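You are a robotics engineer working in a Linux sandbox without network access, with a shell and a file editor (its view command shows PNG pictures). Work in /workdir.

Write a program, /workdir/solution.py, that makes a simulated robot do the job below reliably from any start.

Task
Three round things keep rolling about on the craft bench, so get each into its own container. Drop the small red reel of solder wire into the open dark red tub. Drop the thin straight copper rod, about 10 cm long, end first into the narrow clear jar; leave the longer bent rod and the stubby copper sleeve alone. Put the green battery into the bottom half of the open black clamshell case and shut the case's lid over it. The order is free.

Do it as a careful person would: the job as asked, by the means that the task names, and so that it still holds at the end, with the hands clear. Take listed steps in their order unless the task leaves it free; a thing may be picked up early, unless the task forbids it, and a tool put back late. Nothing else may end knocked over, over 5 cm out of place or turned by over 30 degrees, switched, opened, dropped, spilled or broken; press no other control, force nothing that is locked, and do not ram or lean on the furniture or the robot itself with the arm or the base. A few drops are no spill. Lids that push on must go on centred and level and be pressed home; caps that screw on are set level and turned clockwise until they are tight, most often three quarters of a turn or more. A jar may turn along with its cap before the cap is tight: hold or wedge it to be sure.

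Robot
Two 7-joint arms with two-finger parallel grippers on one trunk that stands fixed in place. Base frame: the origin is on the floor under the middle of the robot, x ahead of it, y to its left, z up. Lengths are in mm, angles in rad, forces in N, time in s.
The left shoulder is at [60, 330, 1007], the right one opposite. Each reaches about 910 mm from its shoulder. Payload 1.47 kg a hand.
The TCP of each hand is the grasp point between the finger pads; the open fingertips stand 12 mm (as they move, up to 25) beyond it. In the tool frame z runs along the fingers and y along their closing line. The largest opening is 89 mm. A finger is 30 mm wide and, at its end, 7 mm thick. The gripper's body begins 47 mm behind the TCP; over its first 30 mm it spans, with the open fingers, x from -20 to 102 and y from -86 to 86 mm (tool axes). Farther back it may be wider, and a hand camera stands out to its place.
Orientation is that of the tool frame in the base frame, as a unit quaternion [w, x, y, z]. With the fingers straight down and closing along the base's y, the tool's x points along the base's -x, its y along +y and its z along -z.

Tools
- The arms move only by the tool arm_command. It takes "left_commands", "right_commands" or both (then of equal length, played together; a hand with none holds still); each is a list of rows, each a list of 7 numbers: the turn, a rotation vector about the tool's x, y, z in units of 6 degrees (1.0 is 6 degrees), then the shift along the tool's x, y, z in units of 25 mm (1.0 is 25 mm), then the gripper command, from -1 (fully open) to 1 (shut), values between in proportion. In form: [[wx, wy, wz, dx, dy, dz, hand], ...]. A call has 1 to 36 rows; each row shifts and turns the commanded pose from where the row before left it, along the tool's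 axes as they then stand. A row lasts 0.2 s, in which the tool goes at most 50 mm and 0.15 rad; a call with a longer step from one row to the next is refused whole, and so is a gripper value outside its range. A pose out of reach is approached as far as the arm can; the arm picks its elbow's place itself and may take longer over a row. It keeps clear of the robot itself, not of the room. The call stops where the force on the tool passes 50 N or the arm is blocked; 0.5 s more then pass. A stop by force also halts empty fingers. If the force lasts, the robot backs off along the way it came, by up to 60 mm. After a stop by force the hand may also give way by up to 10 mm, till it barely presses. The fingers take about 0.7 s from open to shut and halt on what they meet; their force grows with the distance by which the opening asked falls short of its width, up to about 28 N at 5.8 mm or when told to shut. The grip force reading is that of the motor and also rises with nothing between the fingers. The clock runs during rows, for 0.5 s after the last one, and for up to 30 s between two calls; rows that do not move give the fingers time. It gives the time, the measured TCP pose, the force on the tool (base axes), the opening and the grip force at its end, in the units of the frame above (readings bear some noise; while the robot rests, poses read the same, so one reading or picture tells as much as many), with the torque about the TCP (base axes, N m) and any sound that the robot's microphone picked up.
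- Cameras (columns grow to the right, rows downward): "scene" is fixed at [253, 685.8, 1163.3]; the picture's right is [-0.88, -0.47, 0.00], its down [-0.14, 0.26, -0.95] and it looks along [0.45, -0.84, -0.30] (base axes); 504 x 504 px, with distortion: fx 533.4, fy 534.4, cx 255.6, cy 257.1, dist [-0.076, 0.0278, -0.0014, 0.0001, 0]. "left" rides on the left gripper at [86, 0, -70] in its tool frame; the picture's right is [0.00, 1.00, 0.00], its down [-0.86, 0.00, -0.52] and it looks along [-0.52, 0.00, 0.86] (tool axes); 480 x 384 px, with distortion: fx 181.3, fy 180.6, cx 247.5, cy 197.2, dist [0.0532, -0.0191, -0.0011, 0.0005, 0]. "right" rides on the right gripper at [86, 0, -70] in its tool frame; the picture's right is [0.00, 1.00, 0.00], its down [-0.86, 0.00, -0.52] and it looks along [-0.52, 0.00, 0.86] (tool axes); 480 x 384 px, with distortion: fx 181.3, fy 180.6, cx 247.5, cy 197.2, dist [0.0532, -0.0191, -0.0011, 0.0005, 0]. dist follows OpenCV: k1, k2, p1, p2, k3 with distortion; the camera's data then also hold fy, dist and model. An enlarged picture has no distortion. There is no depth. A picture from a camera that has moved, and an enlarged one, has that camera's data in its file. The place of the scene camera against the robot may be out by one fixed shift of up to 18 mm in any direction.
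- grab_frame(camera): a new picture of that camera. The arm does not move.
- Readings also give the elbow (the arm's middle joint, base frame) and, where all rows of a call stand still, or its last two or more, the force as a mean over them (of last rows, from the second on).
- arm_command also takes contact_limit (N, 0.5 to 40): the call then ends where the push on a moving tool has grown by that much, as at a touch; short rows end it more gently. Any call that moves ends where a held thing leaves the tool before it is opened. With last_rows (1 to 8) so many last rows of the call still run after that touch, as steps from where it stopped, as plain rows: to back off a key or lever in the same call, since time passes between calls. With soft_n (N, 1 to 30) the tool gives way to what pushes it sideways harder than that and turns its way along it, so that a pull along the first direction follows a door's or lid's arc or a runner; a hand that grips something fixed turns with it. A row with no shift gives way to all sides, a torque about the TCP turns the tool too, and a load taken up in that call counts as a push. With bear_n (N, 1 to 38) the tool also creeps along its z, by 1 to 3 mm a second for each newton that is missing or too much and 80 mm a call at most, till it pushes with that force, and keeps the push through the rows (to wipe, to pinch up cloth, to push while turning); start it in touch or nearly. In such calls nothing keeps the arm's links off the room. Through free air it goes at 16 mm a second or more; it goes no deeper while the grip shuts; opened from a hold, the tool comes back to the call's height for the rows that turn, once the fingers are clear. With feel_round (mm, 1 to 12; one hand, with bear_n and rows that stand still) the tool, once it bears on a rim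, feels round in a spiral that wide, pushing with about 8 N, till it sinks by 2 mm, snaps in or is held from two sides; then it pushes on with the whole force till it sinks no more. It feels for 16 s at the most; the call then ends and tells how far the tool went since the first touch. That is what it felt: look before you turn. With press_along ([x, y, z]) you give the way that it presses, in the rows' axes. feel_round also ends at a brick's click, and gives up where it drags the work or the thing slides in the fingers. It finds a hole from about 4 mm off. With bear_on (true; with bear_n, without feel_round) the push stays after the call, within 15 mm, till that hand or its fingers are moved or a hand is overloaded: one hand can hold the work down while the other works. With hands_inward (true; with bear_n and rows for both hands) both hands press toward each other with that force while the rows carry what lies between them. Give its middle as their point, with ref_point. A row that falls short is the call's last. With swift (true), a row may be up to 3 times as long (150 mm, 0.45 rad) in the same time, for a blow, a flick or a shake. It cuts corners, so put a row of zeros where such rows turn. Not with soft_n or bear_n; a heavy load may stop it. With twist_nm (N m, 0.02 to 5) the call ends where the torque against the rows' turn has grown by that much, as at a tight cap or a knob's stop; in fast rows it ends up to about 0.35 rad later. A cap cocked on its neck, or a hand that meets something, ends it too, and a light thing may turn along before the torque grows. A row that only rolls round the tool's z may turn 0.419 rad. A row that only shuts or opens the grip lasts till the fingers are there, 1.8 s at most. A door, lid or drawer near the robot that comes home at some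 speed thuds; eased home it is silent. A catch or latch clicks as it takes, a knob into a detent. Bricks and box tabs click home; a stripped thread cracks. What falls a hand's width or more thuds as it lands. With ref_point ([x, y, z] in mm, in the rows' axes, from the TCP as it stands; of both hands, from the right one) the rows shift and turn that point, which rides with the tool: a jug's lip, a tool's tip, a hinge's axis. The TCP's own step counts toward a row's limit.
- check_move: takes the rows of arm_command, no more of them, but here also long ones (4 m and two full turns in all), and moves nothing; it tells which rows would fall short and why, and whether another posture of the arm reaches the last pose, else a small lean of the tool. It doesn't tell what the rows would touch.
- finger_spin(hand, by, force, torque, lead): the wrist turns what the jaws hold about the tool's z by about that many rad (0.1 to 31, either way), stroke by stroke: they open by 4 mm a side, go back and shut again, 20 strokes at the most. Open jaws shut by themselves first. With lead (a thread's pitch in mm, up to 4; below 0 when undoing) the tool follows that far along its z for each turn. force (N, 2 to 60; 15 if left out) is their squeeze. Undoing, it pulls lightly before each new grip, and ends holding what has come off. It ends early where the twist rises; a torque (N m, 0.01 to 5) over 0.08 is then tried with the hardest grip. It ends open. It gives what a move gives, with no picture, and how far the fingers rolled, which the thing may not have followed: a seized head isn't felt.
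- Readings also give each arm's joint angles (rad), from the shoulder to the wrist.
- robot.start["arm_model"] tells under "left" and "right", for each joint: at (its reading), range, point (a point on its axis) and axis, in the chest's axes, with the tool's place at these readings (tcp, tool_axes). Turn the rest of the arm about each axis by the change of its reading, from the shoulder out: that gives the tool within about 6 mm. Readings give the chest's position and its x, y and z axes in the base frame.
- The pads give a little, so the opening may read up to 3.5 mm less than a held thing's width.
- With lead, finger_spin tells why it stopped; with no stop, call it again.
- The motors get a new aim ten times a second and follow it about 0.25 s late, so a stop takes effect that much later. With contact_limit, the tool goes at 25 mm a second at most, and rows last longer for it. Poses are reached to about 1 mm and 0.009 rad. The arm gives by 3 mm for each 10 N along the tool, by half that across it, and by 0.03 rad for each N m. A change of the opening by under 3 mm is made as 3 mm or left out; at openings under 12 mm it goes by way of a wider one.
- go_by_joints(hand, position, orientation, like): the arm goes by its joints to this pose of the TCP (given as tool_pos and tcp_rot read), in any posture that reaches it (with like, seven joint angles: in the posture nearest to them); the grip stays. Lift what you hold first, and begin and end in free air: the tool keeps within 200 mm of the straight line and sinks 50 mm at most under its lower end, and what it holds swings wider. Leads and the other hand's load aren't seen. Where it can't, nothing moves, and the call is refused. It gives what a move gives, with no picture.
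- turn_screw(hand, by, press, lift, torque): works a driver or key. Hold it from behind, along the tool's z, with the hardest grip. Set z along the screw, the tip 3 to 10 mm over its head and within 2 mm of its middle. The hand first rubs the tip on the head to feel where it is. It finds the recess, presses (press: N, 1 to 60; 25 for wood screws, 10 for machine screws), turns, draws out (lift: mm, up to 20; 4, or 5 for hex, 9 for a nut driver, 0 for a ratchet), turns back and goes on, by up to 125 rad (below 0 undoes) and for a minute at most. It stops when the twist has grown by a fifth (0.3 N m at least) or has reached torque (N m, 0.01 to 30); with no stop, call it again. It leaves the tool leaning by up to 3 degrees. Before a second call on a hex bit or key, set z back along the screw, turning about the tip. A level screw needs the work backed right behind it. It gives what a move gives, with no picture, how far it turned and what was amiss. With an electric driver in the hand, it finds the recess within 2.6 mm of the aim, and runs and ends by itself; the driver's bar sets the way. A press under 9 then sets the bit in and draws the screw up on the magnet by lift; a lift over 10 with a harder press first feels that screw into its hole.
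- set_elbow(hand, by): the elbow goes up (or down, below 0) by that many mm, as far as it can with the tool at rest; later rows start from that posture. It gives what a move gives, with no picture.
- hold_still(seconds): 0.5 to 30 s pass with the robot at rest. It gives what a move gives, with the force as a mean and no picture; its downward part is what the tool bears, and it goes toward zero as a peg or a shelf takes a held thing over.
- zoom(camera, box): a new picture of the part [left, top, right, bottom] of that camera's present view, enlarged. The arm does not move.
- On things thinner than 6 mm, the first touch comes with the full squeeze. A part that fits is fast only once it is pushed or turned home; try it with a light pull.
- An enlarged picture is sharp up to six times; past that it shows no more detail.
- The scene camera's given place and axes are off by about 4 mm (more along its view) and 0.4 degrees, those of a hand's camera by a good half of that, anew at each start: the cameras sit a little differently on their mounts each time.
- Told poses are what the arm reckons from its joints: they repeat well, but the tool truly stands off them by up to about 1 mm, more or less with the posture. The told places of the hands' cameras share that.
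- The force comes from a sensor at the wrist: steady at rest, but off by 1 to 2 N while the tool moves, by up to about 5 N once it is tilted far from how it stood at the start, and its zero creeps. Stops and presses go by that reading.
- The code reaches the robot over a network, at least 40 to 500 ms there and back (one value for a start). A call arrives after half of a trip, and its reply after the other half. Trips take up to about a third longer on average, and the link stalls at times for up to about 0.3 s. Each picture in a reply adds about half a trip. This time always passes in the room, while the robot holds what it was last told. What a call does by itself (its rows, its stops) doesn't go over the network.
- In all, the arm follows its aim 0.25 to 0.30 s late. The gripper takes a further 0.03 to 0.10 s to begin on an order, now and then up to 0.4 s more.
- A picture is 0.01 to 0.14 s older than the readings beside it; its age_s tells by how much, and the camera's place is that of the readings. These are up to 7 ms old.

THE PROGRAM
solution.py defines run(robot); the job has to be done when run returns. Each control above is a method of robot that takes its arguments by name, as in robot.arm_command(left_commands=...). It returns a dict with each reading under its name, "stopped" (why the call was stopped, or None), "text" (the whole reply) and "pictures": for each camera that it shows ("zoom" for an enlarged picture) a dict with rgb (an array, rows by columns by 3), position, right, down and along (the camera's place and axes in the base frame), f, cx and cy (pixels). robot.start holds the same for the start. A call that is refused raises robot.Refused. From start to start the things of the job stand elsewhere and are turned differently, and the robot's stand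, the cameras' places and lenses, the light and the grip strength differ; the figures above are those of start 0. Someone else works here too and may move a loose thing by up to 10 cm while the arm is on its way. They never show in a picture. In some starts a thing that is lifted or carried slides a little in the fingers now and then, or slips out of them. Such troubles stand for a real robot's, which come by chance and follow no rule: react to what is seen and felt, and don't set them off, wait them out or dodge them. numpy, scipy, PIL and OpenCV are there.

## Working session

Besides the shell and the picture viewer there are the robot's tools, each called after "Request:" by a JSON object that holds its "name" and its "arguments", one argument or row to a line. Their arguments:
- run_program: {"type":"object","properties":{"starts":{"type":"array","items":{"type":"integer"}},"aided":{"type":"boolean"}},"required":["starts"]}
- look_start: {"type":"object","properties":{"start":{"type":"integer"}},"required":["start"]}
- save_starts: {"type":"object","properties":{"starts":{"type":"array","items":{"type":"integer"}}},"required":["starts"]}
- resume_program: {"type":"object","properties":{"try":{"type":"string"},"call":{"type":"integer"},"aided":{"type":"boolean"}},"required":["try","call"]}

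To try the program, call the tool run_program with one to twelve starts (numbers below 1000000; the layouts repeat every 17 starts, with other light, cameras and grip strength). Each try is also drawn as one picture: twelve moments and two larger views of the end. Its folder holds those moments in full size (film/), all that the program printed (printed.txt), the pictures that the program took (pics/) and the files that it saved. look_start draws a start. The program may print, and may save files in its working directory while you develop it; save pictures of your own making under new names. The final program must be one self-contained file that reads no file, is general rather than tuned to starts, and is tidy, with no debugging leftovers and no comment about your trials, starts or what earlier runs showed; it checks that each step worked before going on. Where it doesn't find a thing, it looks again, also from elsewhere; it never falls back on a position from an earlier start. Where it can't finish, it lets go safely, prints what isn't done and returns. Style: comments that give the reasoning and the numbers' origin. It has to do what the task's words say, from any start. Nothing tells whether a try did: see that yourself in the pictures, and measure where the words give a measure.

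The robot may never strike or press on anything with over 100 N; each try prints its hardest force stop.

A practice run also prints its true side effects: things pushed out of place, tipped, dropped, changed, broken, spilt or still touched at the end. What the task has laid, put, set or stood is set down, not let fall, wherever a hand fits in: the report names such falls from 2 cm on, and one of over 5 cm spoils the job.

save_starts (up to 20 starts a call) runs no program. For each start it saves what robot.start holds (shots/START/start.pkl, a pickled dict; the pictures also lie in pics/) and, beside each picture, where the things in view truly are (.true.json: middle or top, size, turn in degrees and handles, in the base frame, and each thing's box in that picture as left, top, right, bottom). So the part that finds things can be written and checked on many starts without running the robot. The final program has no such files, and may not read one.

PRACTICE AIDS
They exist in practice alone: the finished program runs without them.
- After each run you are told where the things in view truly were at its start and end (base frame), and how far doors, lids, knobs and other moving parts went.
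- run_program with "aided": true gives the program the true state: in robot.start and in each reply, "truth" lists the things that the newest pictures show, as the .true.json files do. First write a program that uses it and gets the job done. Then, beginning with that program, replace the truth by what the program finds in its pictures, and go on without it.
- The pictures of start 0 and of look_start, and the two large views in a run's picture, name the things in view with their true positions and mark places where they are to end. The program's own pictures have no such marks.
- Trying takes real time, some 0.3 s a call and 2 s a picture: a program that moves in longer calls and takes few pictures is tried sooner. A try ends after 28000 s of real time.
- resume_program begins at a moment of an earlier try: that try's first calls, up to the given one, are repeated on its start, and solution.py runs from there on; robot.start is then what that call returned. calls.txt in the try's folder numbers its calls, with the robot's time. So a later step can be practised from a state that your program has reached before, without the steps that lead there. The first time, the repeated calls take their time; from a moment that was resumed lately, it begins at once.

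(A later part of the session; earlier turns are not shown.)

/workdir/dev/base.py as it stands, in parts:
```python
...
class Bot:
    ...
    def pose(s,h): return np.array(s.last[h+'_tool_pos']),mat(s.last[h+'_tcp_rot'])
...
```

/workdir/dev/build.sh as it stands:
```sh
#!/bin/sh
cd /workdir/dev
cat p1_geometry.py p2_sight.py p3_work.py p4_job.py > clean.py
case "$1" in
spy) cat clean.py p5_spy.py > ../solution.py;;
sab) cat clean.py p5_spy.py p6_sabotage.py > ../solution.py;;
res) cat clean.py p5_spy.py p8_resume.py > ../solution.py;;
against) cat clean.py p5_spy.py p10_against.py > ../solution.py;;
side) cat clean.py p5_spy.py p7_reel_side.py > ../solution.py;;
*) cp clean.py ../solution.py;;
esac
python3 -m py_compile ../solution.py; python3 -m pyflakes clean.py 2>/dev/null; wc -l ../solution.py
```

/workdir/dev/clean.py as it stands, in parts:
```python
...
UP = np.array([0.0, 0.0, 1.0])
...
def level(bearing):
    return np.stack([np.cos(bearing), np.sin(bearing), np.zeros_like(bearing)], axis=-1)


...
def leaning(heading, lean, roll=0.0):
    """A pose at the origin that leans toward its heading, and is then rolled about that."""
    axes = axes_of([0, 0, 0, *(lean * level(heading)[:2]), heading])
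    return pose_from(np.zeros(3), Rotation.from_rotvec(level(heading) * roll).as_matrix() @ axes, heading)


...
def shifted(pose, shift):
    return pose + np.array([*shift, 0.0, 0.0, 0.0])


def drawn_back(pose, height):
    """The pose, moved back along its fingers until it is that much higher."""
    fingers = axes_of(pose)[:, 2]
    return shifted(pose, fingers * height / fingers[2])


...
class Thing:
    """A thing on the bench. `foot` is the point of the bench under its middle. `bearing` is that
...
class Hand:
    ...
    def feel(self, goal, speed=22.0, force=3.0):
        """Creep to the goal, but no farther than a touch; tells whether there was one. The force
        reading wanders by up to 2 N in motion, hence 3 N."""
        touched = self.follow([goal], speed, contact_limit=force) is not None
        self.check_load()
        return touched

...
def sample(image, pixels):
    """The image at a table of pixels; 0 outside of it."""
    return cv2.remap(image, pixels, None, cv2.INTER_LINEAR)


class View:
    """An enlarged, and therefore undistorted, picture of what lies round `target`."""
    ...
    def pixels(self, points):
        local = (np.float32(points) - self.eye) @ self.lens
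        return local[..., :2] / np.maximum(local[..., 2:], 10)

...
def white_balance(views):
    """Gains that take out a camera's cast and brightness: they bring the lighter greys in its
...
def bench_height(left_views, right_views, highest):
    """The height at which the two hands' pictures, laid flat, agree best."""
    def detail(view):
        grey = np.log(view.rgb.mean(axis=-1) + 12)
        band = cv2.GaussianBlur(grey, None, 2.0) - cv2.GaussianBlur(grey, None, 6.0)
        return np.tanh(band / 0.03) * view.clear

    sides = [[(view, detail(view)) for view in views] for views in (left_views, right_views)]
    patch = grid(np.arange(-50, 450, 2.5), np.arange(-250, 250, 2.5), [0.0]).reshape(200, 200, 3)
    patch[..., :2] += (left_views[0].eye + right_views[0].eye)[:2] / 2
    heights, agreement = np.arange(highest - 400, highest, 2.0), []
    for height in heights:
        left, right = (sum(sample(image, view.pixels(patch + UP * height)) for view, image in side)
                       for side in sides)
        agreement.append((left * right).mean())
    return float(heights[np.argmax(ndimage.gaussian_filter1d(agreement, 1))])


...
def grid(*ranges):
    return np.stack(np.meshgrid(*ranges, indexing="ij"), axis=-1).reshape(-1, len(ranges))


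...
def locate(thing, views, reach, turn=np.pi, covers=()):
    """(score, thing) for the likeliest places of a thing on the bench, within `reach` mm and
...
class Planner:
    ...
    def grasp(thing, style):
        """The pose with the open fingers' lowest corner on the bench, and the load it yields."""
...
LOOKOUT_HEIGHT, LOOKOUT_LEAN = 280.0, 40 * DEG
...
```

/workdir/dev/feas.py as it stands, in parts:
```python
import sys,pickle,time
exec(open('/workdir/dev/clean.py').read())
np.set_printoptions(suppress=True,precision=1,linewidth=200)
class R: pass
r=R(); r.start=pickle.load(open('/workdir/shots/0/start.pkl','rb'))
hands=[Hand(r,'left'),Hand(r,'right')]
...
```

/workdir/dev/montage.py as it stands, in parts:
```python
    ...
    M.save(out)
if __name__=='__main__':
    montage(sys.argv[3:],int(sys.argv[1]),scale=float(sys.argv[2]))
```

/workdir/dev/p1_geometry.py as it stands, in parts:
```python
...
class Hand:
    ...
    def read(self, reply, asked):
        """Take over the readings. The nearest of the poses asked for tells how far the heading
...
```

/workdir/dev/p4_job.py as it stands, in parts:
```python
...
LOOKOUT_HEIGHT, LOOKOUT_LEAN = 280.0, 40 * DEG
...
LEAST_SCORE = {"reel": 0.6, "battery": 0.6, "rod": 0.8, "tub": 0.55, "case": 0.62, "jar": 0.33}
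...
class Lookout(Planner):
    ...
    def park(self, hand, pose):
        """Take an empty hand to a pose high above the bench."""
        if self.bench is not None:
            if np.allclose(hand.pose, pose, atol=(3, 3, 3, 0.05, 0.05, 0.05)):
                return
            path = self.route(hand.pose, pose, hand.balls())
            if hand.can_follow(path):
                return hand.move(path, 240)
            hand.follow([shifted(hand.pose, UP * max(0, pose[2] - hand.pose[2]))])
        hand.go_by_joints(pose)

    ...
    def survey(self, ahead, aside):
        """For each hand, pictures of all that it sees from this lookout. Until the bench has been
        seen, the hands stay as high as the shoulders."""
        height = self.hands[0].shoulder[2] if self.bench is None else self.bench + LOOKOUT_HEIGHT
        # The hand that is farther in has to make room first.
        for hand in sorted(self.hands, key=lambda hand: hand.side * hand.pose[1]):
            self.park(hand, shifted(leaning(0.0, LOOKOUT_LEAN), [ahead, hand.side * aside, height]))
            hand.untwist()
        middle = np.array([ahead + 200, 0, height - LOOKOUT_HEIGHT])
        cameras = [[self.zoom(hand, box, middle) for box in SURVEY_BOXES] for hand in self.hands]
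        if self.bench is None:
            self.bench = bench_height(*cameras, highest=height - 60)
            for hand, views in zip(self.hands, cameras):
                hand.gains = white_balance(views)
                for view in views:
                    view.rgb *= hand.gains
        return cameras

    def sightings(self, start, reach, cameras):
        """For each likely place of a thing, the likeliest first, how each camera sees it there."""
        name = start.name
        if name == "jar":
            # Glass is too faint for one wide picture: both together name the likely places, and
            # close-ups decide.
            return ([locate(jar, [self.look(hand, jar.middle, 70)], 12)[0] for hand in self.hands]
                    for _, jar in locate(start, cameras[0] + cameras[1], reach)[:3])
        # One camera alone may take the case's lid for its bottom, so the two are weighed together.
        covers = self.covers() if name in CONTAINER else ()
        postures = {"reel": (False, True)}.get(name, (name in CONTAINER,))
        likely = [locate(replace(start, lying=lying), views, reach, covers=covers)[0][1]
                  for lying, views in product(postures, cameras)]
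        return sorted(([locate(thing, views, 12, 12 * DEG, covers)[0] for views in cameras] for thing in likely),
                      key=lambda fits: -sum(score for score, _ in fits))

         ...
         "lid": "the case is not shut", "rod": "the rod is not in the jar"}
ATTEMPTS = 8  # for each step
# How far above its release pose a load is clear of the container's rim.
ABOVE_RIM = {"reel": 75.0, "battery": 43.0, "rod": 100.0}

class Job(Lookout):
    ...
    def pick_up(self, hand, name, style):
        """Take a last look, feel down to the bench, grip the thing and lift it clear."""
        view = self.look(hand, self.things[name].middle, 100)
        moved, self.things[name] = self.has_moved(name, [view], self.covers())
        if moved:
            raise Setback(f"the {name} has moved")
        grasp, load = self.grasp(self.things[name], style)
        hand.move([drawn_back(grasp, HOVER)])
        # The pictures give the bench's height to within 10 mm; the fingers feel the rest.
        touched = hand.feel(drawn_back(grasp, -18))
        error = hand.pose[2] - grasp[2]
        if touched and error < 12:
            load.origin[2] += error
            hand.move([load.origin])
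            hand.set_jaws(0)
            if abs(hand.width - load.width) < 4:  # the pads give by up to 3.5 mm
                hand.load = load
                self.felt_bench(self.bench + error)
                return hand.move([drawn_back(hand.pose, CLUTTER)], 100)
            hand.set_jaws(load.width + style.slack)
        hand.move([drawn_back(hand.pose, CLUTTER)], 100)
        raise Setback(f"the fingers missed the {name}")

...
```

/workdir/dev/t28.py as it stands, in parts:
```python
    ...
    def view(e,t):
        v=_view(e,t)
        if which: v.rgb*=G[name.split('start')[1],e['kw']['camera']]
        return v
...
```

Request:
{"name": "run_program", "arguments": {
  "starts": [4001,4002,4003,4004,4005,4006,4007,4008,4009,4010,4011,4012]
}}

```text
start 4001: the program ran to its end; ended at 225 s after 133 calls; force stops 0; side effects: none; picture: runs/037_start4001/film.png
truly, at the start (base frame, mm): solder wire reel middle [609.0, -45.0, 739.0], turned 180.0 degrees; dark red tub middle [740.0, 150.0, 767.0], turned 180.0 degrees; rechargeable battery middle [610.0, 90.0, 732.0], turned 180.0 degrees; shell case top [746.0, -136.0, 727.0], turned -162.0 degrees; short copper rod middle [680.0, 15.0, 728.0], turned 180.0 degrees; clear parts jar middle [800.0, 20.0, 771.0], turned 180.0 degrees; clamshell case lid middle [770.0, -214.0, 809.0], turned to 95.0 degrees (shut 0.0, open 95.0); copper sleeve middle [630.0, -290.0, 729.0], turned 180.0 degrees
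truly, at the end (base frame, mm): solder wire reel middle [736.0, 152.0, 743.0], turned -130.0 degrees; dark red tub middle [740.0, 150.0, 767.0], turned -180.0 degrees; rechargeable battery middle [741.0, -136.0, 734.0], turned -124.0 degrees; shell case top [746.0, -136.0, 727.0], turned -162.0 degrees; short copper rod middle [800.0, 19.0, 779.0], turned -114.0 degrees; clear parts jar middle [800.0, 20.0, 771.0], turned 180.0 degrees; clamshell case lid middle [746.0, -135.0, 779.0], turned to -0.0 degrees (shut 0.0, open 95.0); copper sleeve middle [630.0, -290.0, 729.0], turned 180.0 degrees; black clamshell case middle [746.0, -136.0, 739.0], turned -162.0 degrees; pliers middle [698.0, -403.0, 731.0], turned -175.0 degrees; grey bench mat middle [802.0, 253.0, 724.0], turned 180.0 degrees; cross screwdriver middle [670.0, -500.0, 738.0], turned -176.0 degrees; bent copper rod middle [839.0, 293.0, 727.0], turned 176.0 degrees
truly, parts that move: clamshell case lid turns from 0 (shut) to 95 (open) degrees: 95 at the start, -0 to 95 on the way, -0 at the end

start 4002: the program ran to its end; ended at 209 s after 134 calls; force stops 0; side effects: none; picture: runs/037_start4002/film.png
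truly, at the start (base frame, mm): solder wire reel middle [609.0, -95.0, 739.0], turned 180.0 degrees; dark red tub middle [740.0, 100.0, 767.0], turned 180.0 degrees; rechargeable battery middle [610.0, 40.0, 732.0], turned 180.0 degrees; shell case top [746.0, -186.0, 727.0], turned -162.0 degrees; short copper rod middle [680.0, -35.0, 728.0], turned 180.0 degrees; clear parts jar middle [800.0, -30.0, 771.0], turned 180.0 degrees; clamshell case lid middle [770.0, -264.0, 809.0], turned to 95.0 degrees (shut 0.0, open 95.0)
truly, at the end (base frame, mm): solder wire reel middle [747.0, 95.0, 743.0], turned -161.0 degrees; dark red tub middle [742.0, 100.0, 767.0], turned -178.0 degrees; rechargeable battery middle [746.0, -191.0, 734.0], turned -128.0 degrees; short copper rod middle [800.0, -34.0, 779.0], turned -60.0 degrees; clear parts jar middle [800.0, -30.0, 771.0], turned 180.0 degrees; clamshell case lid middle [746.0, -185.0, 779.0], turned to -0.0 degrees (shut 0.0, open 95.0); copper sleeve middle [630.0, -340.0, 729.0], turned 180.0 degrees; black clamshell case middle [746.0, -186.0, 739.0], turned -162.0 degrees; grey bench mat middle [802.0, 203.0, 724.0], turned 180.0 degrees; pliers middle [698.0, -453.0, 731.0], turned -175.0 degrees; bent copper rod middle [839.0, 243.0, 727.0], turned 176.0 degrees
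truly, parts that move: clamshell case lid turns from 0 (shut) to 95 (open) degrees: 95 at the start, -0 to 95 on the way, -0 at the end

start 4003: the program ran to its end; ended at 218 s after 136 calls; force stops 0; side effects: none; picture: runs/037_start4003/film.png
truly, at the start (base frame, mm): solder wire reel middle [609.0, -45.0, 739.0], turned 180.0 degrees; dark red tub middle [740.0, 150.0, 767.0], turned 180.0 degrees; rechargeable battery middle [610.0, 90.0, 732.0], turned 180.0 degrees; shell case top [746.0, -136.0, 727.0], turned -162.0 degrees; short copper rod middle [680.0, 15.0, 728.0], turned 180.0 degrees; clear parts jar middle [800.0, 20.0, 771.0], turned 180.0 degrees; clamshell case lid middle [770.0, -214.0, 809.0], turned to 95.0 degrees (shut 0.0, open 95.0)
truly, at the end (base frame, mm): solder wire reel middle [732.0, 147.0, 743.0], turned -131.0 degrees; dark red tub middle [740.0, 149.0, 767.0], turned 180.0 degrees; rechargeable battery middle [743.0, -136.0, 734.0], turned -124.0 degrees; shell case top [746.0, -136.0, 727.0], turned -162.0 degrees; short copper rod middle [798.0, 18.0, 779.0], turned -117.0 degrees; clear parts jar middle [800.0, 20.0, 771.0], turned 180.0 degrees; clamshell case lid middle [746.0, -135.0, 779.0], turned to -0.0 degrees (shut 0.0, open 95.0); copper sleeve middle [630.0, -290.0, 729.0], turned 180.0 degrees; black clamshell case middle [746.0, -136.0, 739.0], turned -162.0 degrees; pliers middle [698.0, -403.0, 731.0], turned -175.0 degrees; grey bench mat middle [802.0, 253.0, 724.0], turned 180.0 degrees; cross screwdriver middle [670.0, -500.0, 738.0], turned -176.0 degrees; bent copper rod middle [839.0, 293.0, 727.0], turned 176.0 degrees
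truly, parts that move: clamshell case lid turns from 0 (shut) to 95 (open) degrees: 95 at the start, -0 to 95 on the way, -0 at the end

start 4004: the program ran to its end; ended at 296 s after 157 calls; force stops 0; side effects: none; picture: runs/037_start4004/film.png
truly, at the start (base frame, mm): solder wire reel middle [659.0, -95.0, 739.0], turned 180.0 degrees; dark red tub middle [790.0, 100.0, 767.0], turned 180.0 degrees; rechargeable battery middle [660.0, 40.0, 732.0], turned 180.0 degrees; shell case top [796.0, -186.0, 727.0], turned -162.0 degrees; short copper rod middle [730.0, -35.0, 728.0], turned 180.0 degrees; clear parts jar middle [850.0, -30.0, 771.0], turned 180.0 degrees; clamshell case lid middle [820.0, -264.0, 809.0], turned to 95.0 degrees (shut 0.0, open 95.0)
truly, at the end (base frame, mm): solder wire reel middle [803.0, 92.0, 743.0], turned -163.0 degrees; dark red tub middle [790.0, 100.0, 767.0], turned -179.0 degrees; rechargeable battery middle [792.0, -195.0, 734.0], turned -129.0 degrees; short copper rod middle [845.0, -26.0, 778.0], turned 113.0 degrees; clear parts jar middle [850.0, -30.0, 771.0], turned 180.0 degrees; clamshell case lid middle [796.0, -185.0, 779.0], turned to -0.0 degrees (shut 0.0, open 95.0); copper sleeve middle [680.0, -340.0, 729.0], turned 180.0 degrees; black clamshell case middle [796.0, -186.0, 739.0], turned -162.0 degrees; grey bench mat middle [852.0, 203.0, 724.0], turned 180.0 degrees; pliers middle [748.0, -453.0, 731.0], turned -175.0 degrees
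truly, parts that move: clamshell case lid turns from 0 (shut) to 95 (open) degrees: 95 at the start, -0 to 95 on the way, -0 at the end
Starting over: the fingers missed the rod

start 4005: the program ran to its end; ended at 562 s after 282 calls; force stops 0; side effects: none; picture: runs/037_start4005/film.png
truly, at the start (base frame, mm): solder wire reel middle [609.0, -45.0, 739.0], turned 180.0 degrees; dark red tub middle [740.0, 150.0, 767.0], turned 180.0 degrees; rechargeable battery middle [610.0, 90.0, 732.0], turned 180.0 degrees; shell case top [746.0, -136.0, 727.0], turned -162.0 degrees; short copper rod middle [680.0, 15.0, 728.0], turned 180.0 degrees; clear parts jar middle [800.0, 20.0, 771.0], turned 180.0 degrees; clamshell case lid middle [770.0, -214.0, 809.0], turned to 95.0 degrees (shut 0.0, open 95.0)
truly, at the end (base frame, mm): solder wire reel middle [745.0, 148.0, 743.0], turned -167.0 degrees; dark red tub middle [740.0, 150.0, 767.0], turned -180.0 degrees; rechargeable battery middle [744.0, -141.0, 734.0], turned -125.0 degrees; short copper rod middle [803.0, 28.0, 779.0], turned -100.0 degrees; clear parts jar middle [800.0, 20.0, 771.0], turned 180.0 degrees; clamshell case lid middle [746.0, -135.0, 779.0], turned to -0.0 degrees (shut 0.0, open 95.0); copper sleeve middle [630.0, -290.0, 729.0], turned 180.0 degrees; black clamshell case middle [746.0, -136.0, 739.0], turned -162.0 degrees; pliers middle [698.0, -403.0, 731.0], turned -175.0 degrees; grey bench mat middle [802.0, 253.0, 724.0], turned 180.0 degrees; cross screwdriver middle [670.0, -500.0, 738.0], turned -176.0 degrees; bent copper rod middle [839.0, 293.0, 727.0], turned 176.0 degrees
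truly, parts that move: clamshell case lid turns from 0 (shut) to 95 (open) degrees: 95 at the start, -0 to 95 on the way, -0 at the end
Starting over: the rod slipped out of the fingers

start 4006: the program ran to its end; ended at 233 s after 133 calls; force stops 0; side effects: none; picture: runs/037_start4006/film.png
truly, at the start (base frame, mm): solder wire reel middle [609.0, -45.0, 739.0], turned -180.0 degrees; dark red tub middle [740.0, 150.0, 767.0], turned -180.0 degrees; rechargeable battery middle [610.0, 90.0, 732.0], turned -180.0 degrees; shell case top [746.0, -136.0, 727.0], turned -162.0 degrees; short copper rod middle [680.0, 15.0, 728.0], turned -180.0 degrees; clear parts jar middle [800.0, 20.0, 771.0], turned -180.0 degrees; clamshell case lid middle [771.0, -213.0, 809.0], turned to 95.0 degrees (shut 0.0, open 95.0)
truly, at the end (base frame, mm): solder wire reel middle [726.0, 139.0, 743.0], turned -131.0 degrees; dark red tub middle [741.0, 148.0, 767.0], turned 178.0 degrees; rechargeable battery middle [742.0, -135.0, 734.0], turned -124.0 degrees; short copper rod middle [799.0, 12.0, 779.0], turned -113.0 degrees; clear parts jar middle [800.0, 20.0, 771.0], turned 180.0 degrees; clamshell case lid middle [746.0, -135.0, 779.0], turned to -0.0 degrees (shut 0.0, open 95.0); copper sleeve middle [630.0, -290.0, 729.0], turned -180.0 degrees; black clamshell case middle [746.0, -136.0, 739.0], turned -162.0 degrees; pliers middle [698.0, -402.0, 731.0], turned -175.0 degrees; grey bench mat middle [802.0, 253.0, 724.0], turned -180.0 degrees; cross screwdriver middle [670.0, -500.0, 738.0], turned -176.0 degrees; bent copper rod middle [839.0, 294.0, 727.0], turned 176.0 degrees
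truly, parts that move: clamshell case lid turns from 0 (shut) to 95 (open) degrees: 95 at the start, -0 to 95 on the way, -0 at the end

start 4007: the program ran to its end; ended at 267 s after 133 calls; force stops 0; side effects: none; picture: runs/037_start4007/film.png
truly, at the start (base frame, mm): solder wire reel middle [609.0, 5.0, 739.0], turned 180.0 degrees; dark red tub middle [740.0, 200.0, 767.0], turned 180.0 degrees; rechargeable battery middle [610.0, 140.0, 732.0], turned 180.0 degrees; shell case top [746.0, -86.0, 727.0], turned -162.0 degrees; short copper rod middle [680.0, 65.0, 728.0], turned 180.0 degrees; clear parts jar middle [800.0, 70.0, 771.0], turned 180.0 degrees; clamshell case lid middle [771.0, -164.0, 809.0], turned to 95.0 degrees (shut 0.0, open 95.0); copper sleeve middle [630.0, -240.0, 729.0], turned 180.0 degrees
truly, at the end (base frame, mm): solder wire reel middle [732.0, 201.0, 743.0], turned -131.0 degrees; dark red tub middle [740.0, 200.0, 767.0], turned 180.0 degrees; rechargeable battery middle [736.0, -84.0, 734.0], turned 148.0 degrees; shell case top [746.0, -86.0, 727.0], turned -162.0 degrees; short copper rod middle [791.0, 69.0, 779.0], turned -170.0 degrees; clear parts jar middle [800.0, 70.0, 771.0], turned 180.0 degrees; clamshell case lid middle [746.0, -85.0, 779.0], turned to -0.0 degrees (shut 0.0, open 95.0); copper sleeve middle [630.0, -240.0, 729.0], turned 180.0 degrees; pliers middle [698.0, -353.0, 731.0], turned -175.0 degrees; black clamshell case middle [746.0, -86.0, 739.0], turned -162.0 degrees; cross screwdriver middle [670.0, -450.0, 738.0], turned -176.0 degrees; grey bench mat middle [802.0, 303.0, 724.0], turned 180.0 degrees
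truly, parts that move: clamshell case lid turns from 0 (shut) to 95 (open) degrees: 95 at the start, -0 to 95 on the way, -0 at the end

start 4008: the program ran to its end; ended at 266 s after 158 calls; force stops 0; side effects: none; picture: runs/037_start4008/film.png
truly, at the start (base frame, mm): solder wire reel middle [609.0, 55.0, 739.0], turned 180.0 degrees; dark red tub middle [740.0, 250.0, 767.0], turned 180.0 degrees; rechargeable battery middle [610.0, 190.0, 732.0], turned 180.0 degrees; shell case top [746.0, -36.0, 727.0], turned -162.0 degrees; short copper rod middle [680.0, 115.0, 728.0], turned 180.0 degrees; clear parts jar middle [800.0, 120.0, 771.0], turned 180.0 degrees; clamshell case lid middle [771.0, -114.0, 809.0], turned to 95.0 degrees (shut 0.0, open 95.0); copper sleeve middle [630.0, -190.0, 729.0], turned 180.0 degrees
truly, at the end (base frame, mm): solder wire reel middle [731.0, 244.0, 743.0], turned -134.0 degrees; dark red tub middle [743.0, 248.0, 767.0], turned 177.0 degrees; rechargeable battery middle [741.0, -36.0, 734.0], turned 164.0 degrees; short copper rod middle [800.0, 121.0, 779.0], turned -121.0 degrees; clear parts jar middle [800.0, 120.0, 771.0], turned 180.0 degrees; clamshell case lid middle [746.0, -35.0, 779.0], turned to -0.0 degrees (shut 0.0, open 95.0); copper sleeve middle [630.0, -190.0, 729.0], turned 180.0 degrees; pliers middle [698.0, -303.0, 731.0], turned -175.0 degrees; cross screwdriver middle [670.0, -400.0, 738.0], turned -176.0 degrees; black clamshell case middle [746.0, -36.0, 739.0], turned -162.0 degrees; grey bench mat middle [802.0, 353.0, 724.0], turned 180.0 degrees
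truly, parts that move: clamshell case lid turns from 0 (shut) to 95 (open) degrees: 95 at the start, -0 to 95 on the way, -0 at the end
Starting over: the fingers missed the battery

start 4009: the program ran to its end; ended at 308 s after 157 calls; force stops 0; side effects: none; picture: runs/037_start4009/film.png
truly, at the start (base frame, mm): solder wire reel middle [659.0, 5.0, 739.0], turned -180.0 degrees; dark red tub middle [790.0, 200.0, 767.0], turned -180.0 degrees; rechargeable battery middle [660.0, 140.0, 732.0], turned -180.0 degrees; shell case top [796.0, -86.0, 727.0], turned -162.0 degrees; short copper rod middle [730.0, 65.0, 728.0], turned -180.0 degrees; clear parts jar middle [850.0, 70.0, 771.0], turned -180.0 degrees; clamshell case lid middle [821.0, -163.0, 809.0], turned to 95.0 degrees (shut 0.0, open 95.0); copper sleeve middle [680.0, -240.0, 729.0], turned -180.0 degrees
truly, at the end (base frame, mm): solder wire reel middle [806.0, 202.0, 743.0], turned -166.0 degrees; dark red tub middle [791.0, 201.0, 767.0], turned -179.0 degrees; rechargeable battery middle [781.0, -87.0, 734.0], turned 159.0 degrees; shell case top [796.0, -86.0, 727.0], turned -162.0 degrees; short copper rod middle [851.0, 67.0, 779.0], turned -104.0 degrees; clear parts jar middle [850.0, 70.0, 771.0], turned -180.0 degrees; clamshell case lid middle [796.0, -85.0, 779.0], turned to -0.0 degrees (shut 0.0, open 95.0); copper sleeve middle [680.0, -240.0, 729.0], turned -180.0 degrees; pliers middle [748.0, -352.0, 731.0], turned -175.0 degrees; black clamshell case middle [796.0, -86.0, 739.0], turned -162.0 degrees; cross screwdriver middle [720.0, -450.0, 738.0], turned -176.0 degrees
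truly, parts that move: clamshell case lid turns from 0 (shut) to 95 (open) degrees: 95 at the start, -0 to 95 on the way, -0 at the end
Starting over: the reel slipped out of the fingers

start 4010: the program ran to its end; ended at 66 s after 40 calls; force stops 0; side effects: none; picture: runs/037_start4010/film.png
truly, at the start (base frame, mm): solder wire reel middle [659.0, -45.0, 739.0], turned 180.0 degrees; dark red tub middle [790.0, 150.0, 767.0], turned 180.0 degrees; rechargeable battery middle [660.0, 90.0, 732.0], turned 180.0 degrees; shell case top [796.0, -136.0, 727.0], turned -162.0 degrees; short copper rod middle [730.0, 15.0, 728.0], turned 180.0 degrees; clear parts jar middle [850.0, 20.0, 771.0], turned 180.0 degrees; clamshell case lid middle [820.0, -214.0, 809.0], turned to 95.0 degrees (shut 0.0, open 95.0)
truly, at the end (base frame, mm): solder wire reel middle [659.0, -45.0, 739.0], turned 180.0 degrees; dark red tub middle [790.0, 150.0, 767.0], turned 180.0 degrees; rechargeable battery middle [660.0, 90.0, 732.0], turned 180.0 degrees; shell case top [796.0, -136.0, 727.0], turned -162.0 degrees; short copper rod middle [730.0, 15.0, 728.0], turned 180.0 degrees; clear parts jar middle [850.0, 20.0, 771.0], turned 180.0 degrees; clamshell case lid middle [820.0, -214.0, 809.0], turned to 95.0 degrees (shut 0.0, open 95.0)
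truly, parts that move: clamshell case lid turns from 0 (shut) to 95 (open) degrees: 95 at the start, 95 to 95 on the way, 95 at the end
Not done: the reel is not in the tub.
Not done: the battery is not in the case.
Not done: the case is not shut.
Not done: the rod is not in the jar.

start 4011: the program ran to its end; ended at 315 s after 169 calls; force stops 0; side effects: none; picture: runs/037_start4011/film.png
truly, at the start (base frame, mm): solder wire reel middle [659.0, 55.0, 739.0], turned 180.0 degrees; dark red tub middle [790.0, 250.0, 767.0], turned 180.0 degrees; rechargeable battery middle [660.0, 190.0, 732.0], turned 180.0 degrees; shell case top [796.0, -36.0, 727.0], turned -162.0 degrees; short copper rod middle [730.0, 115.0, 728.0], turned 180.0 degrees; clear parts jar middle [850.0, 120.0, 771.0], turned 180.0 degrees; clamshell case lid middle [821.0, -114.0, 809.0], turned to 95.0 degrees (shut 0.0, open 95.0); copper sleeve middle [680.0, -190.0, 729.0], turned 180.0 degrees
truly, at the end (base frame, mm): solder wire reel middle [787.0, 243.0, 743.0], turned -137.0 degrees; dark red tub middle [792.0, 247.0, 767.0], turned 176.0 degrees; rechargeable battery middle [757.0, -42.0, 734.0], turned 153.0 degrees; short copper rod middle [854.0, 121.0, 779.0], turned -80.0 degrees; clear parts jar middle [850.0, 120.0, 771.0], turned 180.0 degrees; clamshell case lid middle [796.0, -35.0, 779.0], turned to -0.0 degrees (shut 0.0, open 95.0); copper sleeve middle [680.0, -190.0, 729.0], turned 180.0 degrees; pliers middle [748.0, -303.0, 731.0], turned -175.0 degrees; cross screwdriver middle [720.0, -400.0, 738.0], turned -176.0 degrees; black clamshell case middle [796.0, -36.0, 739.0], turned -162.0 degrees
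truly, parts that move: clamshell case lid turns from 0 (shut) to 95 (open) degrees: 95 at the start, -0 to 95 on the way, -0 at the end
Starting over: the battery slipped out of the fingers

start 4012: the program ran to its end; ended at 271 s after 156 calls; force stops 0; side effects: none; picture: runs/037_start4012/film.png
truly, at the start (base frame, mm): solder wire reel middle [609.0, -45.0, 739.0], turned 180.0 degrees; dark red tub middle [740.0, 150.0, 767.0], turned 180.0 degrees; rechargeable battery middle [610.0, 90.0, 732.0], turned 180.0 degrees; shell case top [746.0, -136.0, 727.0], turned -162.0 degrees; short copper rod middle [680.0, 15.0, 728.0], turned 180.0 degrees; clear parts jar middle [800.0, 20.0, 771.0], turned 180.0 degrees; clamshell case lid middle [770.0, -214.0, 809.0], turned to 95.0 degrees (shut 0.0, open 95.0); copper sleeve middle [630.0, -290.0, 729.0], turned 180.0 degrees
truly, at the end (base frame, mm): solder wire reel middle [750.0, 147.0, 743.0], turned -164.0 degrees; dark red tub middle [741.0, 150.0, 767.0], turned -179.0 degrees; rechargeable battery middle [743.0, -140.0, 734.0], turned -124.0 degrees; shell case top [746.0, -136.0, 727.0], turned -162.0 degrees; short copper rod middle [802.0, 19.0, 779.0], turned -111.0 degrees; clear parts jar middle [800.0, 20.0, 771.0], turned 180.0 degrees; clamshell case lid middle [746.0, -135.0, 779.0], turned to -0.0 degrees (shut 0.0, open 95.0); copper sleeve middle [630.0, -290.0, 729.0], turned 180.0 degrees; black clamshell case middle [746.0, -136.0, 739.0], turned -162.0 degrees; pliers middle [698.0, -403.0, 731.0], turned -175.0 degrees; grey bench mat middle [802.0, 253.0, 724.0], turned 180.0 degrees; cross screwdriver middle [670.0, -500.0, 738.0], turned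 -176.0 degrees; bent copper rod middle [839.0, 293.0, 727.0], turned 176.0 degrees
truly, parts that move: clamshell case lid turns from 0 (shut) to 95 (open) degrees: 95 at the start, -0 to 95 on the way, -0 at the end
Starting over: the fingers missed the battery
```

```bash
cd /workdir; ls runs/037_start4010/pics | head -30 | tr '\n' ' '; cat runs/037_start4010/calls.txt | head -16 | tr '\n' ';'; python3 - <<'EOF'
import glob
from PIL import Image
fs=sorted(glob.glob('/workdir/runs/037_start4010/pics/*zoom*.png'))[:4]
W=Image.new('RGB',(960,768))
for k,f in enumerate(fs): W.paste(Image.open(f),(480*(k%2),384*(k//2)))
W.save('/workdir/dev/m.png'); print(fs); print(open(fs[0].replace('.png','.json')).read()[:600])
EOF
```

```text
000_left.json 000_left.png 000_right.json 000_right.png 000_scene.json 000_scene.png 004_zoom.json 004_zoom.png 005_zoom.json 005_zoom.png 006_zoom.json 006_zoom.png 007_zoom.json 007_zoom.png 008_zoom.json 008_zoom.png 010_zoom.json 010_zoom.png 011_zoom.json 011_zoom.png 012_zoom.json 012_zoom.png 013_zoom.json 013_zoom.png 014_zoom.json 014_zoom.png 021_zoom.json 021_zoom.png 022_zoom.json 022_zoom.png 1 4.4 s go_by_joints;2 9.3 s go_by_joints;3 9.7 s zoom;4 10.3 s zoom;5 10.8 s zoom;6 11.3 s zoom;7 15.7 s zoom;8 16.4 s zoom;9 17.1 s zoom;10 17.7 s zoom;11 18.4 s zoom;12 19.0 s zoom;13 24.5 s check_move;14 27.4 s arm_command;15 27.8 s check_move;16 30.7 s arm_command;['/workdir/runs/037_start4010/pics/004_zoom.png', '/workdir/runs/037_start4010/pics/005_zoom.png', '/workdir/runs/037_start4010/pics/006_zoom.png', '/workdir/runs/037_start4010/pics/007_zoom.png']
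{"position": [520.9, 199.8, 1116.2], "right": [0.0002, -1.0, 0.0003], "down": [-0.9882, -0.0003, -0.1529], "along": [0.1529, -0.0002, -0.9882], "f": 366.6, "cx": 474.4, "cy": 333.5, "age_s": 0.11}
```

View /workdir/dev/m.png

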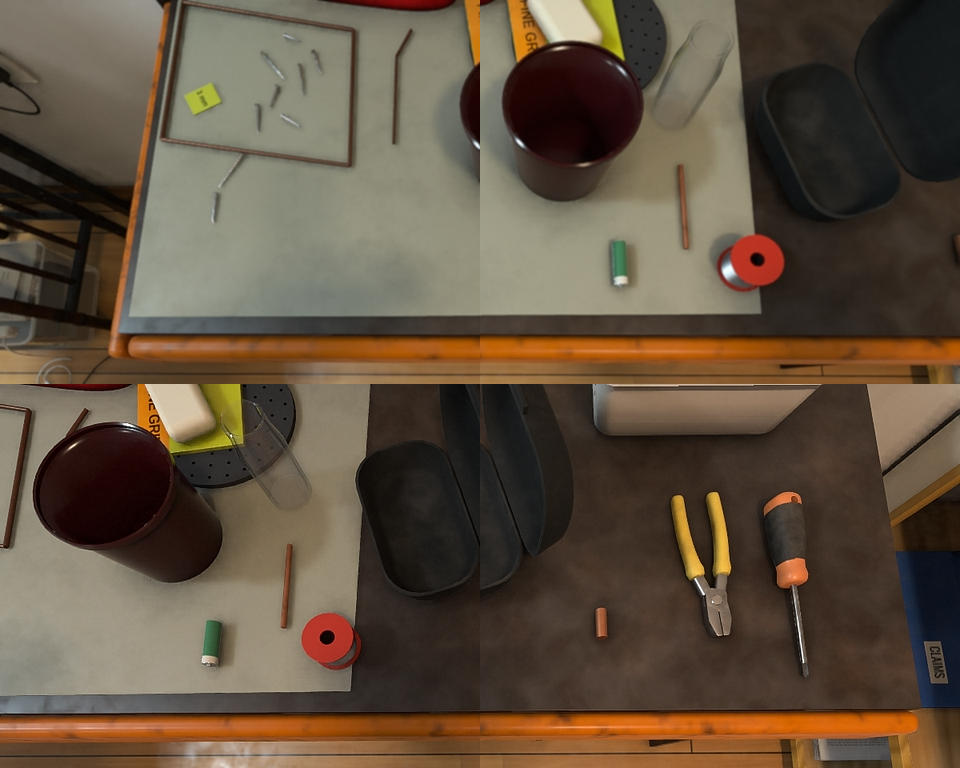

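```bash
cd /workdir/dev; cat > bh.py <<'EOF'
import sys,glob,json,pickle
from PIL import Image
exec(open('/workdir/dev/clean.py').read())
np.set_printoptions(suppress=True,precision=1,linewidth=200)
class H: pass
def load(run):
    fs=sorted(glob.glob(run+'/pics/*zoom*.png'))[:4]; V=[]
    hands=[]
    for side in(1,-1):
        h=H(); h.pose=shifted(leaning(0.,LOOKOUT_LEAN),[500,side*200,1007.3]); h.width=89; hands.append(h)
    for f in fs:
        p=json.load(open(f.replace('.png','.json'))); p['rgb']=np.asarray(Image.open(f).convert('RGB')); V.append(View(p,np.array([700,0,727.]),hands))
    return V[:2],V[2:]
def curve(left_views,right_views,highest=947.3):
    def detail(view):
        grey = np.log(view.rgb.mean(axis=-1) + 12)
        band = cv2.GaussianBlur(grey, None, 2.0) - cv2.GaussianBlur(grey, None, 6.0)
        return np.tanh(band / 0.03) * view.clear
    sides = [[(view, detail(view)) for view in views] for views in (left_views, right_views)]
    patch = grid(np.arange(-50, 450, 2.5), np.arange(-250, 250, 2.5), [0.0]).reshape(200, 200, 3)
    patch[..., :2] += (left_views[0].eye + right_views[0].eye)[:2] / 2
    heights, agreement = np.arange(highest - 400, highest, 2.0), []
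    for height in heights:
        left, right = (sum(sample(image, view.pixels(patch + UP * height)) for view, image in side) for side in sides)
        agreement.append((left * right).mean())
    return heights,ndimage.gaussian_filter1d(agreement, 1)
if __name__=='__main__':
  for run in sorted(glob.glob('/workdir/runs/037_*')):
    L,R=load(run); h,a=curve(L,R); k=a.argmax(); near=np.abs(h-725)<14
    print(run[-4:],h[k].round(),'near',h[near][a[near].argmax()].round(),a[near].max().round(4),'far',h[np.abs(h-725)>24][a[np.abs(h-725)>24].argmax()].round(),a[np.abs(h-725)>24].max().round(4),white_balance(L).round(2).tolist())
EOF
python3 bh.py
```

```text
4001 729.0 near 729.0 0.1202 far 761.0 0.0347 [1.059999942779541, 1.0099999904632568, 0.9399999976158142]
4002 725.0 near 725.0 0.1571 far 547.0 0.0676 [1.309999942779541, 1.3700000047683716, 1.399999976158142]
4003 731.0 near 731.0 0.1548 far 547.0 0.08 [1.2699999809265137, 1.2599999904632568, 1.2899999618530273]
4004 723.0 near 723.0 0.2045 far 553.0 0.1503 [1.1699999570846558, 1.149999976158142, 1.1399999856948853]
4005 725.0 near 725.0 0.0951 far 809.0 0.0232 [1.2200000286102295, 1.2400000095367432, 1.2400000095367432]
4006 731.0 near 731.0 0.1706 far 547.0 0.0977 [0.949999988079071, 0.9800000190734863, 1.0]
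4007 725.0 near 725.0 0.1344 far 753.0 0.0534 [1.149999976158142, 1.1100000143051147, 1.1200000047683716]
4008 731.0 near 731.0 0.1489 far 631.0 0.0506 [1.2899999618530273, 1.2999999523162842, 1.350000023841858]
4009 725.0 near 725.0 0.1933 far 567.0 0.1752 [1.0099999904632568, 1.0199999809265137, 1.059999942779541]
4010 913.0 near 727.0 -0.0009 far 913.0 0.0025 [1.2200000286102295, 1.159999966621399, 1.149999976158142]
4011 733.0 near 733.0 0.2009 far 553.0 0.1603 [1.1200000047683716, 1.100000023841858, 1.1100000143051147]
4012 719.0 near 719.0 0.1713 far 613.0 0.0816 [1.1799999475479126, 1.2300000190734863, 1.2599999904632568]
```

```bash
cd /workdir/dev; cat > bh2.py <<'EOF'
exec(open('/workdir/dev/bh.py').read().split("if __name__")[0])
import os
def sets():
    seen=set()
    for run in sorted(glob.glob('/workdir/runs/*_start*')):
        st=run.split('start')[1]; fs=sorted(glob.glob(run+'/pics/*zoom*.json'))[:4]
        if st in seen or len(fs)<4: continue
        P=[json.load(open(f))['position'] for f in fs]
        if np.abs(np.array(P)-[[521,200,1116]]*2-0 if False else np.abs(np.abs(P)-[521,200,1116])).max()>6: continue
        seen.add(st); yield st,load(run)
def new(left_views,right_views,highest=947.3,fine=2.0,long=5.0,shifts=(0,),k=0.012):
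    def detail(view):
        grey=cv2.GaussianBlur(np.log(view.rgb.mean(axis=-1)+12),None,sigmaX=fine,sigmaY=long)
        return np.tanh(np.gradient(grey,axis=1)/k)*view.clear
    sides = [[(view, detail(view)) for view in views] for views in (left_views, right_views)]
    patch = grid(np.arange(-50, 450, 2.5), np.arange(-250, 250, 2.5), [0.0]).reshape(200, 200, 3)
    patch[..., :2] += (left_views[0].eye + right_views[0].eye)[:2] / 2
    heights, agreement = np.arange(highest - 400, highest, 2.0), []
    for height in heights:
        left, right = (sum(sample(image, view.pixels(patch + UP * height)) for view, image in side) for side in sides)
        agreement.append(max((left * np.roll(right,s,0)).mean() for s in shifts))
    return heights,ndimage.gaussian_filter1d(agreement, 1)
if __name__=='__main__':
    S=list(sets()); print(len(S))
    for nm,f in [('old',curve),('dx 2,2',lambda L,R:new(L,R,long=2.0)),('dx 2,5',new),('dx 2,5 k.025',lambda L,R:new(L,R,k=0.025)),('dx 1.5,4 k.03',lambda L,R:new(L,R,fine=1.5,long=4.,k=0.03)),('dx 2,2 shifts',lambda L,R:new(L,R,long=2.,shifts=(-4,-2,0,2,4)))]:
        E=[];Q=[]
        for st,(L,R) in S:
            h,a=f(L,R); E.append(h[a.argmax()]-725); near=np.abs(h-725)<14; Q.append((round(a[np.abs(h-725)>30].max()/max(a[near].max(),1e-6),2),st,round(h[np.abs(h-725)>30][a[np.abs(h-725)>30].argmax()])))
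        E=np.array(E); print(nm,'err',np.percentile(E,[0,2,50,98,100]).round(),'ratio',np.median([q[0] for q in Q]),sorted(Q)[::-1][:5],flush=True)
EOF
OMP_NUM_THREADS=1 timeout 560 python3 bh2.py
```

```text
121
old err [-10.  -7.   0.   8. 188.] ratio 0.48 [(np.float32(2475.61), '4010', 913), (np.float32(0.97), '145', 547), (np.float32(0.91), '4009', 567), (np.float32(0.89), '3007', 567), (np.float32(0.88), '168', 555)]
dx 2,2 err [-12.  -8.   0.   7.  10.] ratio 0.25 [(np.float32(0.49), '166', 579), (np.float32(0.43), '4010', 755), (np.float32(0.43), '200', 585), (np.float32(0.41), '174', 761), (np.float32(0.38), '221', 755)]
dx 2,5 err [-12.  -8.   0.   7.  10.] ratio 0.28 [(np.float32(0.48), '166', 579), (np.float32(0.45), '4010', 755), (np.float32(0.41), '174', 761), (np.float32(0.4), '200', 585), (np.float32(0.39), '221', 757)]
```

```bash
cd /workdir/dev; python3 - <<'EOF'
def sub(f,a,b,n=1):
    s=open(f).read(); assert s.count(a)==n,(f,a,s.count(a)); open(f,'w').write(s.replace(a,b))
sub('p2_sight.py','''    """The height at which the two hands' pictures, laid flat, agree best."""
    def detail(view):
        grey = np.log(view.rgb.mean(axis=-1) + 12)
        band = cv2.GaussianBlur(grey, None, 2.0) - cv2.GaussianBlur(grey, None, 6.0)
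        return np.tanh(band / 0.03) * view.clear
''','''    """The height at which the two hands' pictures, laid flat, agree best. Only changes from left
    to right count: an edge that runs from one camera to the other agrees at any height, or at none."""
    def detail(view):
        grey = cv2.GaussianBlur(np.log(view.rgb.mean(axis=-1) + 12), None, 2.0)
        return np.tanh(np.gradient(grey, axis=1) / 0.012) * view.clear
''')
sub('p4_job.py','''        if self.bench is not None:
            if np.allclose''','''        if self.homes:
            if np.allclose''')
sub('p4_job.py','''        """For each hand, pictures of all that it sees from this lookout. Until the bench has been
        seen, the hands stay as high as the shoulders."""
        height = self.hands[0].shoulder[2] if self.bench is None else self.bench + LOOKOUT_HEIGHT
''','''        """For each hand, pictures of all that it sees from this lookout. Until a thing found on
        the bench bears out its height, that is measured anew and the hands stay at shoulder level."""
        height = self.bench + LOOKOUT_HEIGHT if self.homes else self.hands[0].shoulder[2]
''')
sub('p4_job.py','''        if self.bench is None:
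            self.bench = bench_height(*cameras, highest=height - 60)
            for hand, views in zip(self.hands, cameras):
                hand.gains = white_balance(views)
                for view in views:
                    view.rgb *= hand.gains
''','''        if not self.homes:
            self.bench = bench_height(*cameras, highest=height - 60)
            for hand, views in zip(self.hands, cameras):
                gains = white_balance(views)
                hand.gains *= gains
                for view in views:
                    view.rgb *= gains
''')
sub('p4_job.py','''        # The pictures give the bench's height to within 10 mm; the fingers feel the rest.
        touched = hand.feel(drawn_back(grasp, -18))
        error = hand.pose[2] - grasp[2]
        if touched and error < 12:''','''        touched = hand.feel(drawn_back(grasp, -BENCH_ERROR))
        error = hand.pose[2] - grasp[2]
        if touched and error < BENCH_ERROR:''')
sub('p4_job.py','''ATTEMPTS = 8  # for each step
''','''ATTEMPTS = 8  # for each step
BENCH_ERROR = 19.0  # the cameras' errors put its height off by 4 mm as a rule; the fingers feel the rest
''')
EOF
./build.sh; awk 'length>120' clean.py; nproc
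cat > first.py <<'EOF'
exec(open('/workdir/dev/bh2.py').read().split("if __name__")[0])
from multiprocessing import Pool
cv2.setNumThreads(1)
BASE={'tub':(740,150),'case':(746,-136),'jar':(800,20),'reel':(609,-45),'battery':(610,90),'rod':(680,15)}
class R: pass
r=R(); r.start=pickle.load(open('/workdir/shots/0/start.pkl','rb'))
def one(item):
    st,cams=item; J=Job(r); J.bench=bench_height(*cams,highest=947.3)
    for views in cams:
        g=white_balance(views)
        for v in views: v.rgb*=g
    out={'st':st,'bench':J.bench-725}; d=None
    for name in BASE:
        start=Thing(name,np.array([721,0,J.bench]))
        if name=='jar':
            c=locate(start,cams[0]+cams[1],560)[:3]; e=[np.linalg.norm(t.foot[:2]-BASE[name]-d) for _,t in c]; k=int(np.argmin(e)); out[name]=(round(c[k][0],2),round(e[k]),k); continue
        fits=J.sightings(start,560,cams)[0]; s,b=max(fits,key=lambda f:f[0]); foot=np.mean([t.foot for g,t in fits if g>=0.8*s],axis=0)
        if d is None: d=np.round((foot[:2]-BASE[name])/50)*50
        J.things[name]=replace(b,foot=foot); out[name]=(round(s,2),round(np.linalg.norm(foot[:2]-BASE[name]-d)),int(b.lying))
    return out
if __name__=='__main__':
    with Pool(int(sys.argv[1])) as p: O=list(p.imap_unordered(one,sets()))
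    pickle.dump(O,open('first.pkl','wb'))
    print(len(O),'bench sd',np.std([o['bench'] for o in O]).round(1),sorted((round(o['bench']),o['st']) for o in O)[:3],sorted((round(o['bench']),o['st']) for o in O)[-3:])
    for n in BASE: print(n,LEAST_SCORE[n],'median',np.median([o[n][0] for o in O]),'lowest',sorted((o[n][0],o['st']) for o in O)[:4],'worst place',sorted(((o[n][1],o['st']) for o in O),reverse=True)[:3],'third',Counter(o[n][2] for o in O))
EOF
OMP_NUM_THREADS=1 timeout 570 python3 first.py $(nproc)
```

```text
1423 ../solution.py
2Traceback (most recent call last):
  File "/workdir/dev/first.py", line 1, in <module>
    exec(open('/workdir/dev/bh2.py').read().split("if __name__")[0])
    ~~~~^^^^^^^^^^^^^^^^^^^^^^^^^^^^^^^^^^^^^^^^^^^^^^^^^^^^^^^^^^^^
  File "<string>", line 1
    exec(open('/workdir/dev/bh.py').read().split("
                                                 ^
SyntaxError: unterminated string literal (detected at line 1)
```

```bash
cd /workdir/dev; sed -i '1s/.*/exec(open("\/workdir\/dev\/bh2.py").read().split("\\nif __name__")[0])/' first.py; head -1 first.py; OMP_NUM_THREADS=1 python3 first.py 2
```

```text
exec(open("/workdir/dev/bh2.py").read().split("\nif __name__")[0])
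Still running in the background as job /tmp/bash_jobs.1000/d29d64a363b9 (pid 8791).
```

```bash
cat /tmp/bash_jobs.1000/d29d64a363b9/stdout /tmp/bash_jobs.1000/d29d64a363b9/stderr
```

```text
exec(open("/workdir/dev/bh2.py").read().split("\nif __name__")[0])
121 bench sd 4.2 [(-12, '146'), (-12, '201'), (-8, '163')] [(8, '128'), (8, '3012'), (10, '172')]
tub 0.55 median 0.86 lowest [(0.71, '149'), (0.71, '200'), (0.72, '126'), (0.72, '3005')] worst place [(13, '3012'), (13, '164'), (13, '149')] third Counter({0: 121})
case 0.62 median 0.86 lowest [(0.7, '128'), (0.71, '3007'), (0.72, '145'), (0.74, '111')] worst place [(14, '172'), (11, '128'), (10, '3012')] third Counter({0: 121})
jar 0.33 median 0.47 lowest [(0.26, '4010'), (0.28, '3008'), (0.32, '161'), (0.33, '145')] worst place [(10, '172'), (10, '128'), (9, '4004')] third Counter({0: 118, 1: 2, 2: 1})
reel 0.6 median 0.95 lowest [(0.89, '128'), (0.89, '143'), (0.89, '215'), (0.9, '149')] worst place [(7, '4004'), (6, '145'), (5, '7')] third Counter({0: 121})
battery 0.6 median 0.91 lowest [(0.89, '2'), (0.89, '201'), (0.9, '108'), (0.9, '133')] worst place [(12, '218'), (12, '201'), (12, '125')] third Counter({1: 121})
rod 0.8 median 0.96 lowest [(0.92, '126'), (0.92, '129'), (0.93, '149'), (0.93, '172')] worst place [(7, '4004'), (7, '201'), (7, '145')] third Counter({1: 121})
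```

```bash
cd /workdir; python3 - <<'EOF'
import glob,re,numpy as np
T=[];F=[]
for f in sorted(glob.glob('runs/*/notes.txt')):
    L=[re.match(r'(\d+)  loc <genexpr> jar  1 12 (\S+) next \S+ \[\s*(\S+)\s+(\S+?)\s*\]',l) for l in open(f)]
    L=[m for m in L if m]
    for a,b in zip(L[::2],L[1::2]):
        e=min(np.hypot(float(m[3]),float(m[4])) for m in(a,b)); s=sorted(float(m[2]) for m in(a,b))
        (T if e<15 else F).append((s[1],s[0],f.split('/')[1],a[1],round(e)))
print(len(T),sorted(T)[:8]); print(np.percentile([t[0] for t in T],[1,5,50])); print(len(F),sorted(F)[::-1][:8])
import pickle
print([(o['st'],o['jar']) for o in pickle.load(open('dev/first.pkl','rb')) if o['jar'][2]])
EOF
```

```text
705 [(0.43, 0.32, '029_start169', '319', 2), (0.43, 0.39, '010_start6', '7', 1), (0.43, 0.42, '014_start128', '231', 2), (0.43, 0.42, '028_start162', '274', 8), (0.44, 0.37, '029_start169', '230', 4), (0.44, 0.39, '010_start7', '63', 5), (0.44, 0.39, '018_start150', '126', 2), (0.44, 0.4, '010_start7', '7', 6)]
[0.44 0.45 0.53]
19 [(0.25, 0.06, '035_start178', '230', 447), (0.23, 0.0, '035_start178', '250', 102), (0.23, 0.0, '035_start178', '246', 102), (0.21, 0.03, '035_start178', '228', 682), (0.21, 0.0, '035_start178', '248', 360), (0.18, 0.1, '035_start178', '202', 464), (0.17, 0.12, '035_start178', '208', 464), (0.17, 0.08, '035_start178', '226', 160)]
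[('133', (0.34, 1, 1)), ('161', (0.32, 2, 1)), ('4010', (0.26, 3, 2))]
```

```bash
cd /workdir/dev; sed -i 's/cameras\[0\] + cameras\[1\], reach)\[:3\])/cameras[0] + cameras[1], reach))/' p4_job.py; ./build.sh spy; awk '{print $4}' ../runs/037_start4005/calls.txt | uniq -c | tail -n +45 | awk '{printf "%s%s ", $1, substr($2,1,2)}'
```

```text
1491 ../solution.py
1ch 1ar 1ch 1ar 8zo 1ch 1ar 1ch 1ar 1zo 5ar 1ch 1ar 1ch 1ar 1ch 1ar 8zo 1ch 1ar 1ch 5ar 1ch 1ar 1ch 1ar 8zo 1ch 1ar 1ch 5ar 1ch 1ar 1ch 1ar 8zo 1ch 1ar 1ch 5ar 1ch 1ar 1ch 1ar 8zo 1ch 1ar 1ch 5ar 1ch 1ar 1ch 1ar 8zo 1ch 1ar 1ch 5ar 1ch 1ar 1ch 1ar 8zo 1ch 1ar 1ch 1ar 1zo 9ar 1ch 1ar 1go 1ch 1ar 8zo 1ch 1ar 1ch 1ar 1zo 5ar 1ch 1ar 1zo 2ar 1zo 3ar 1ch 1ar 1ch 1ar 8zo 
```

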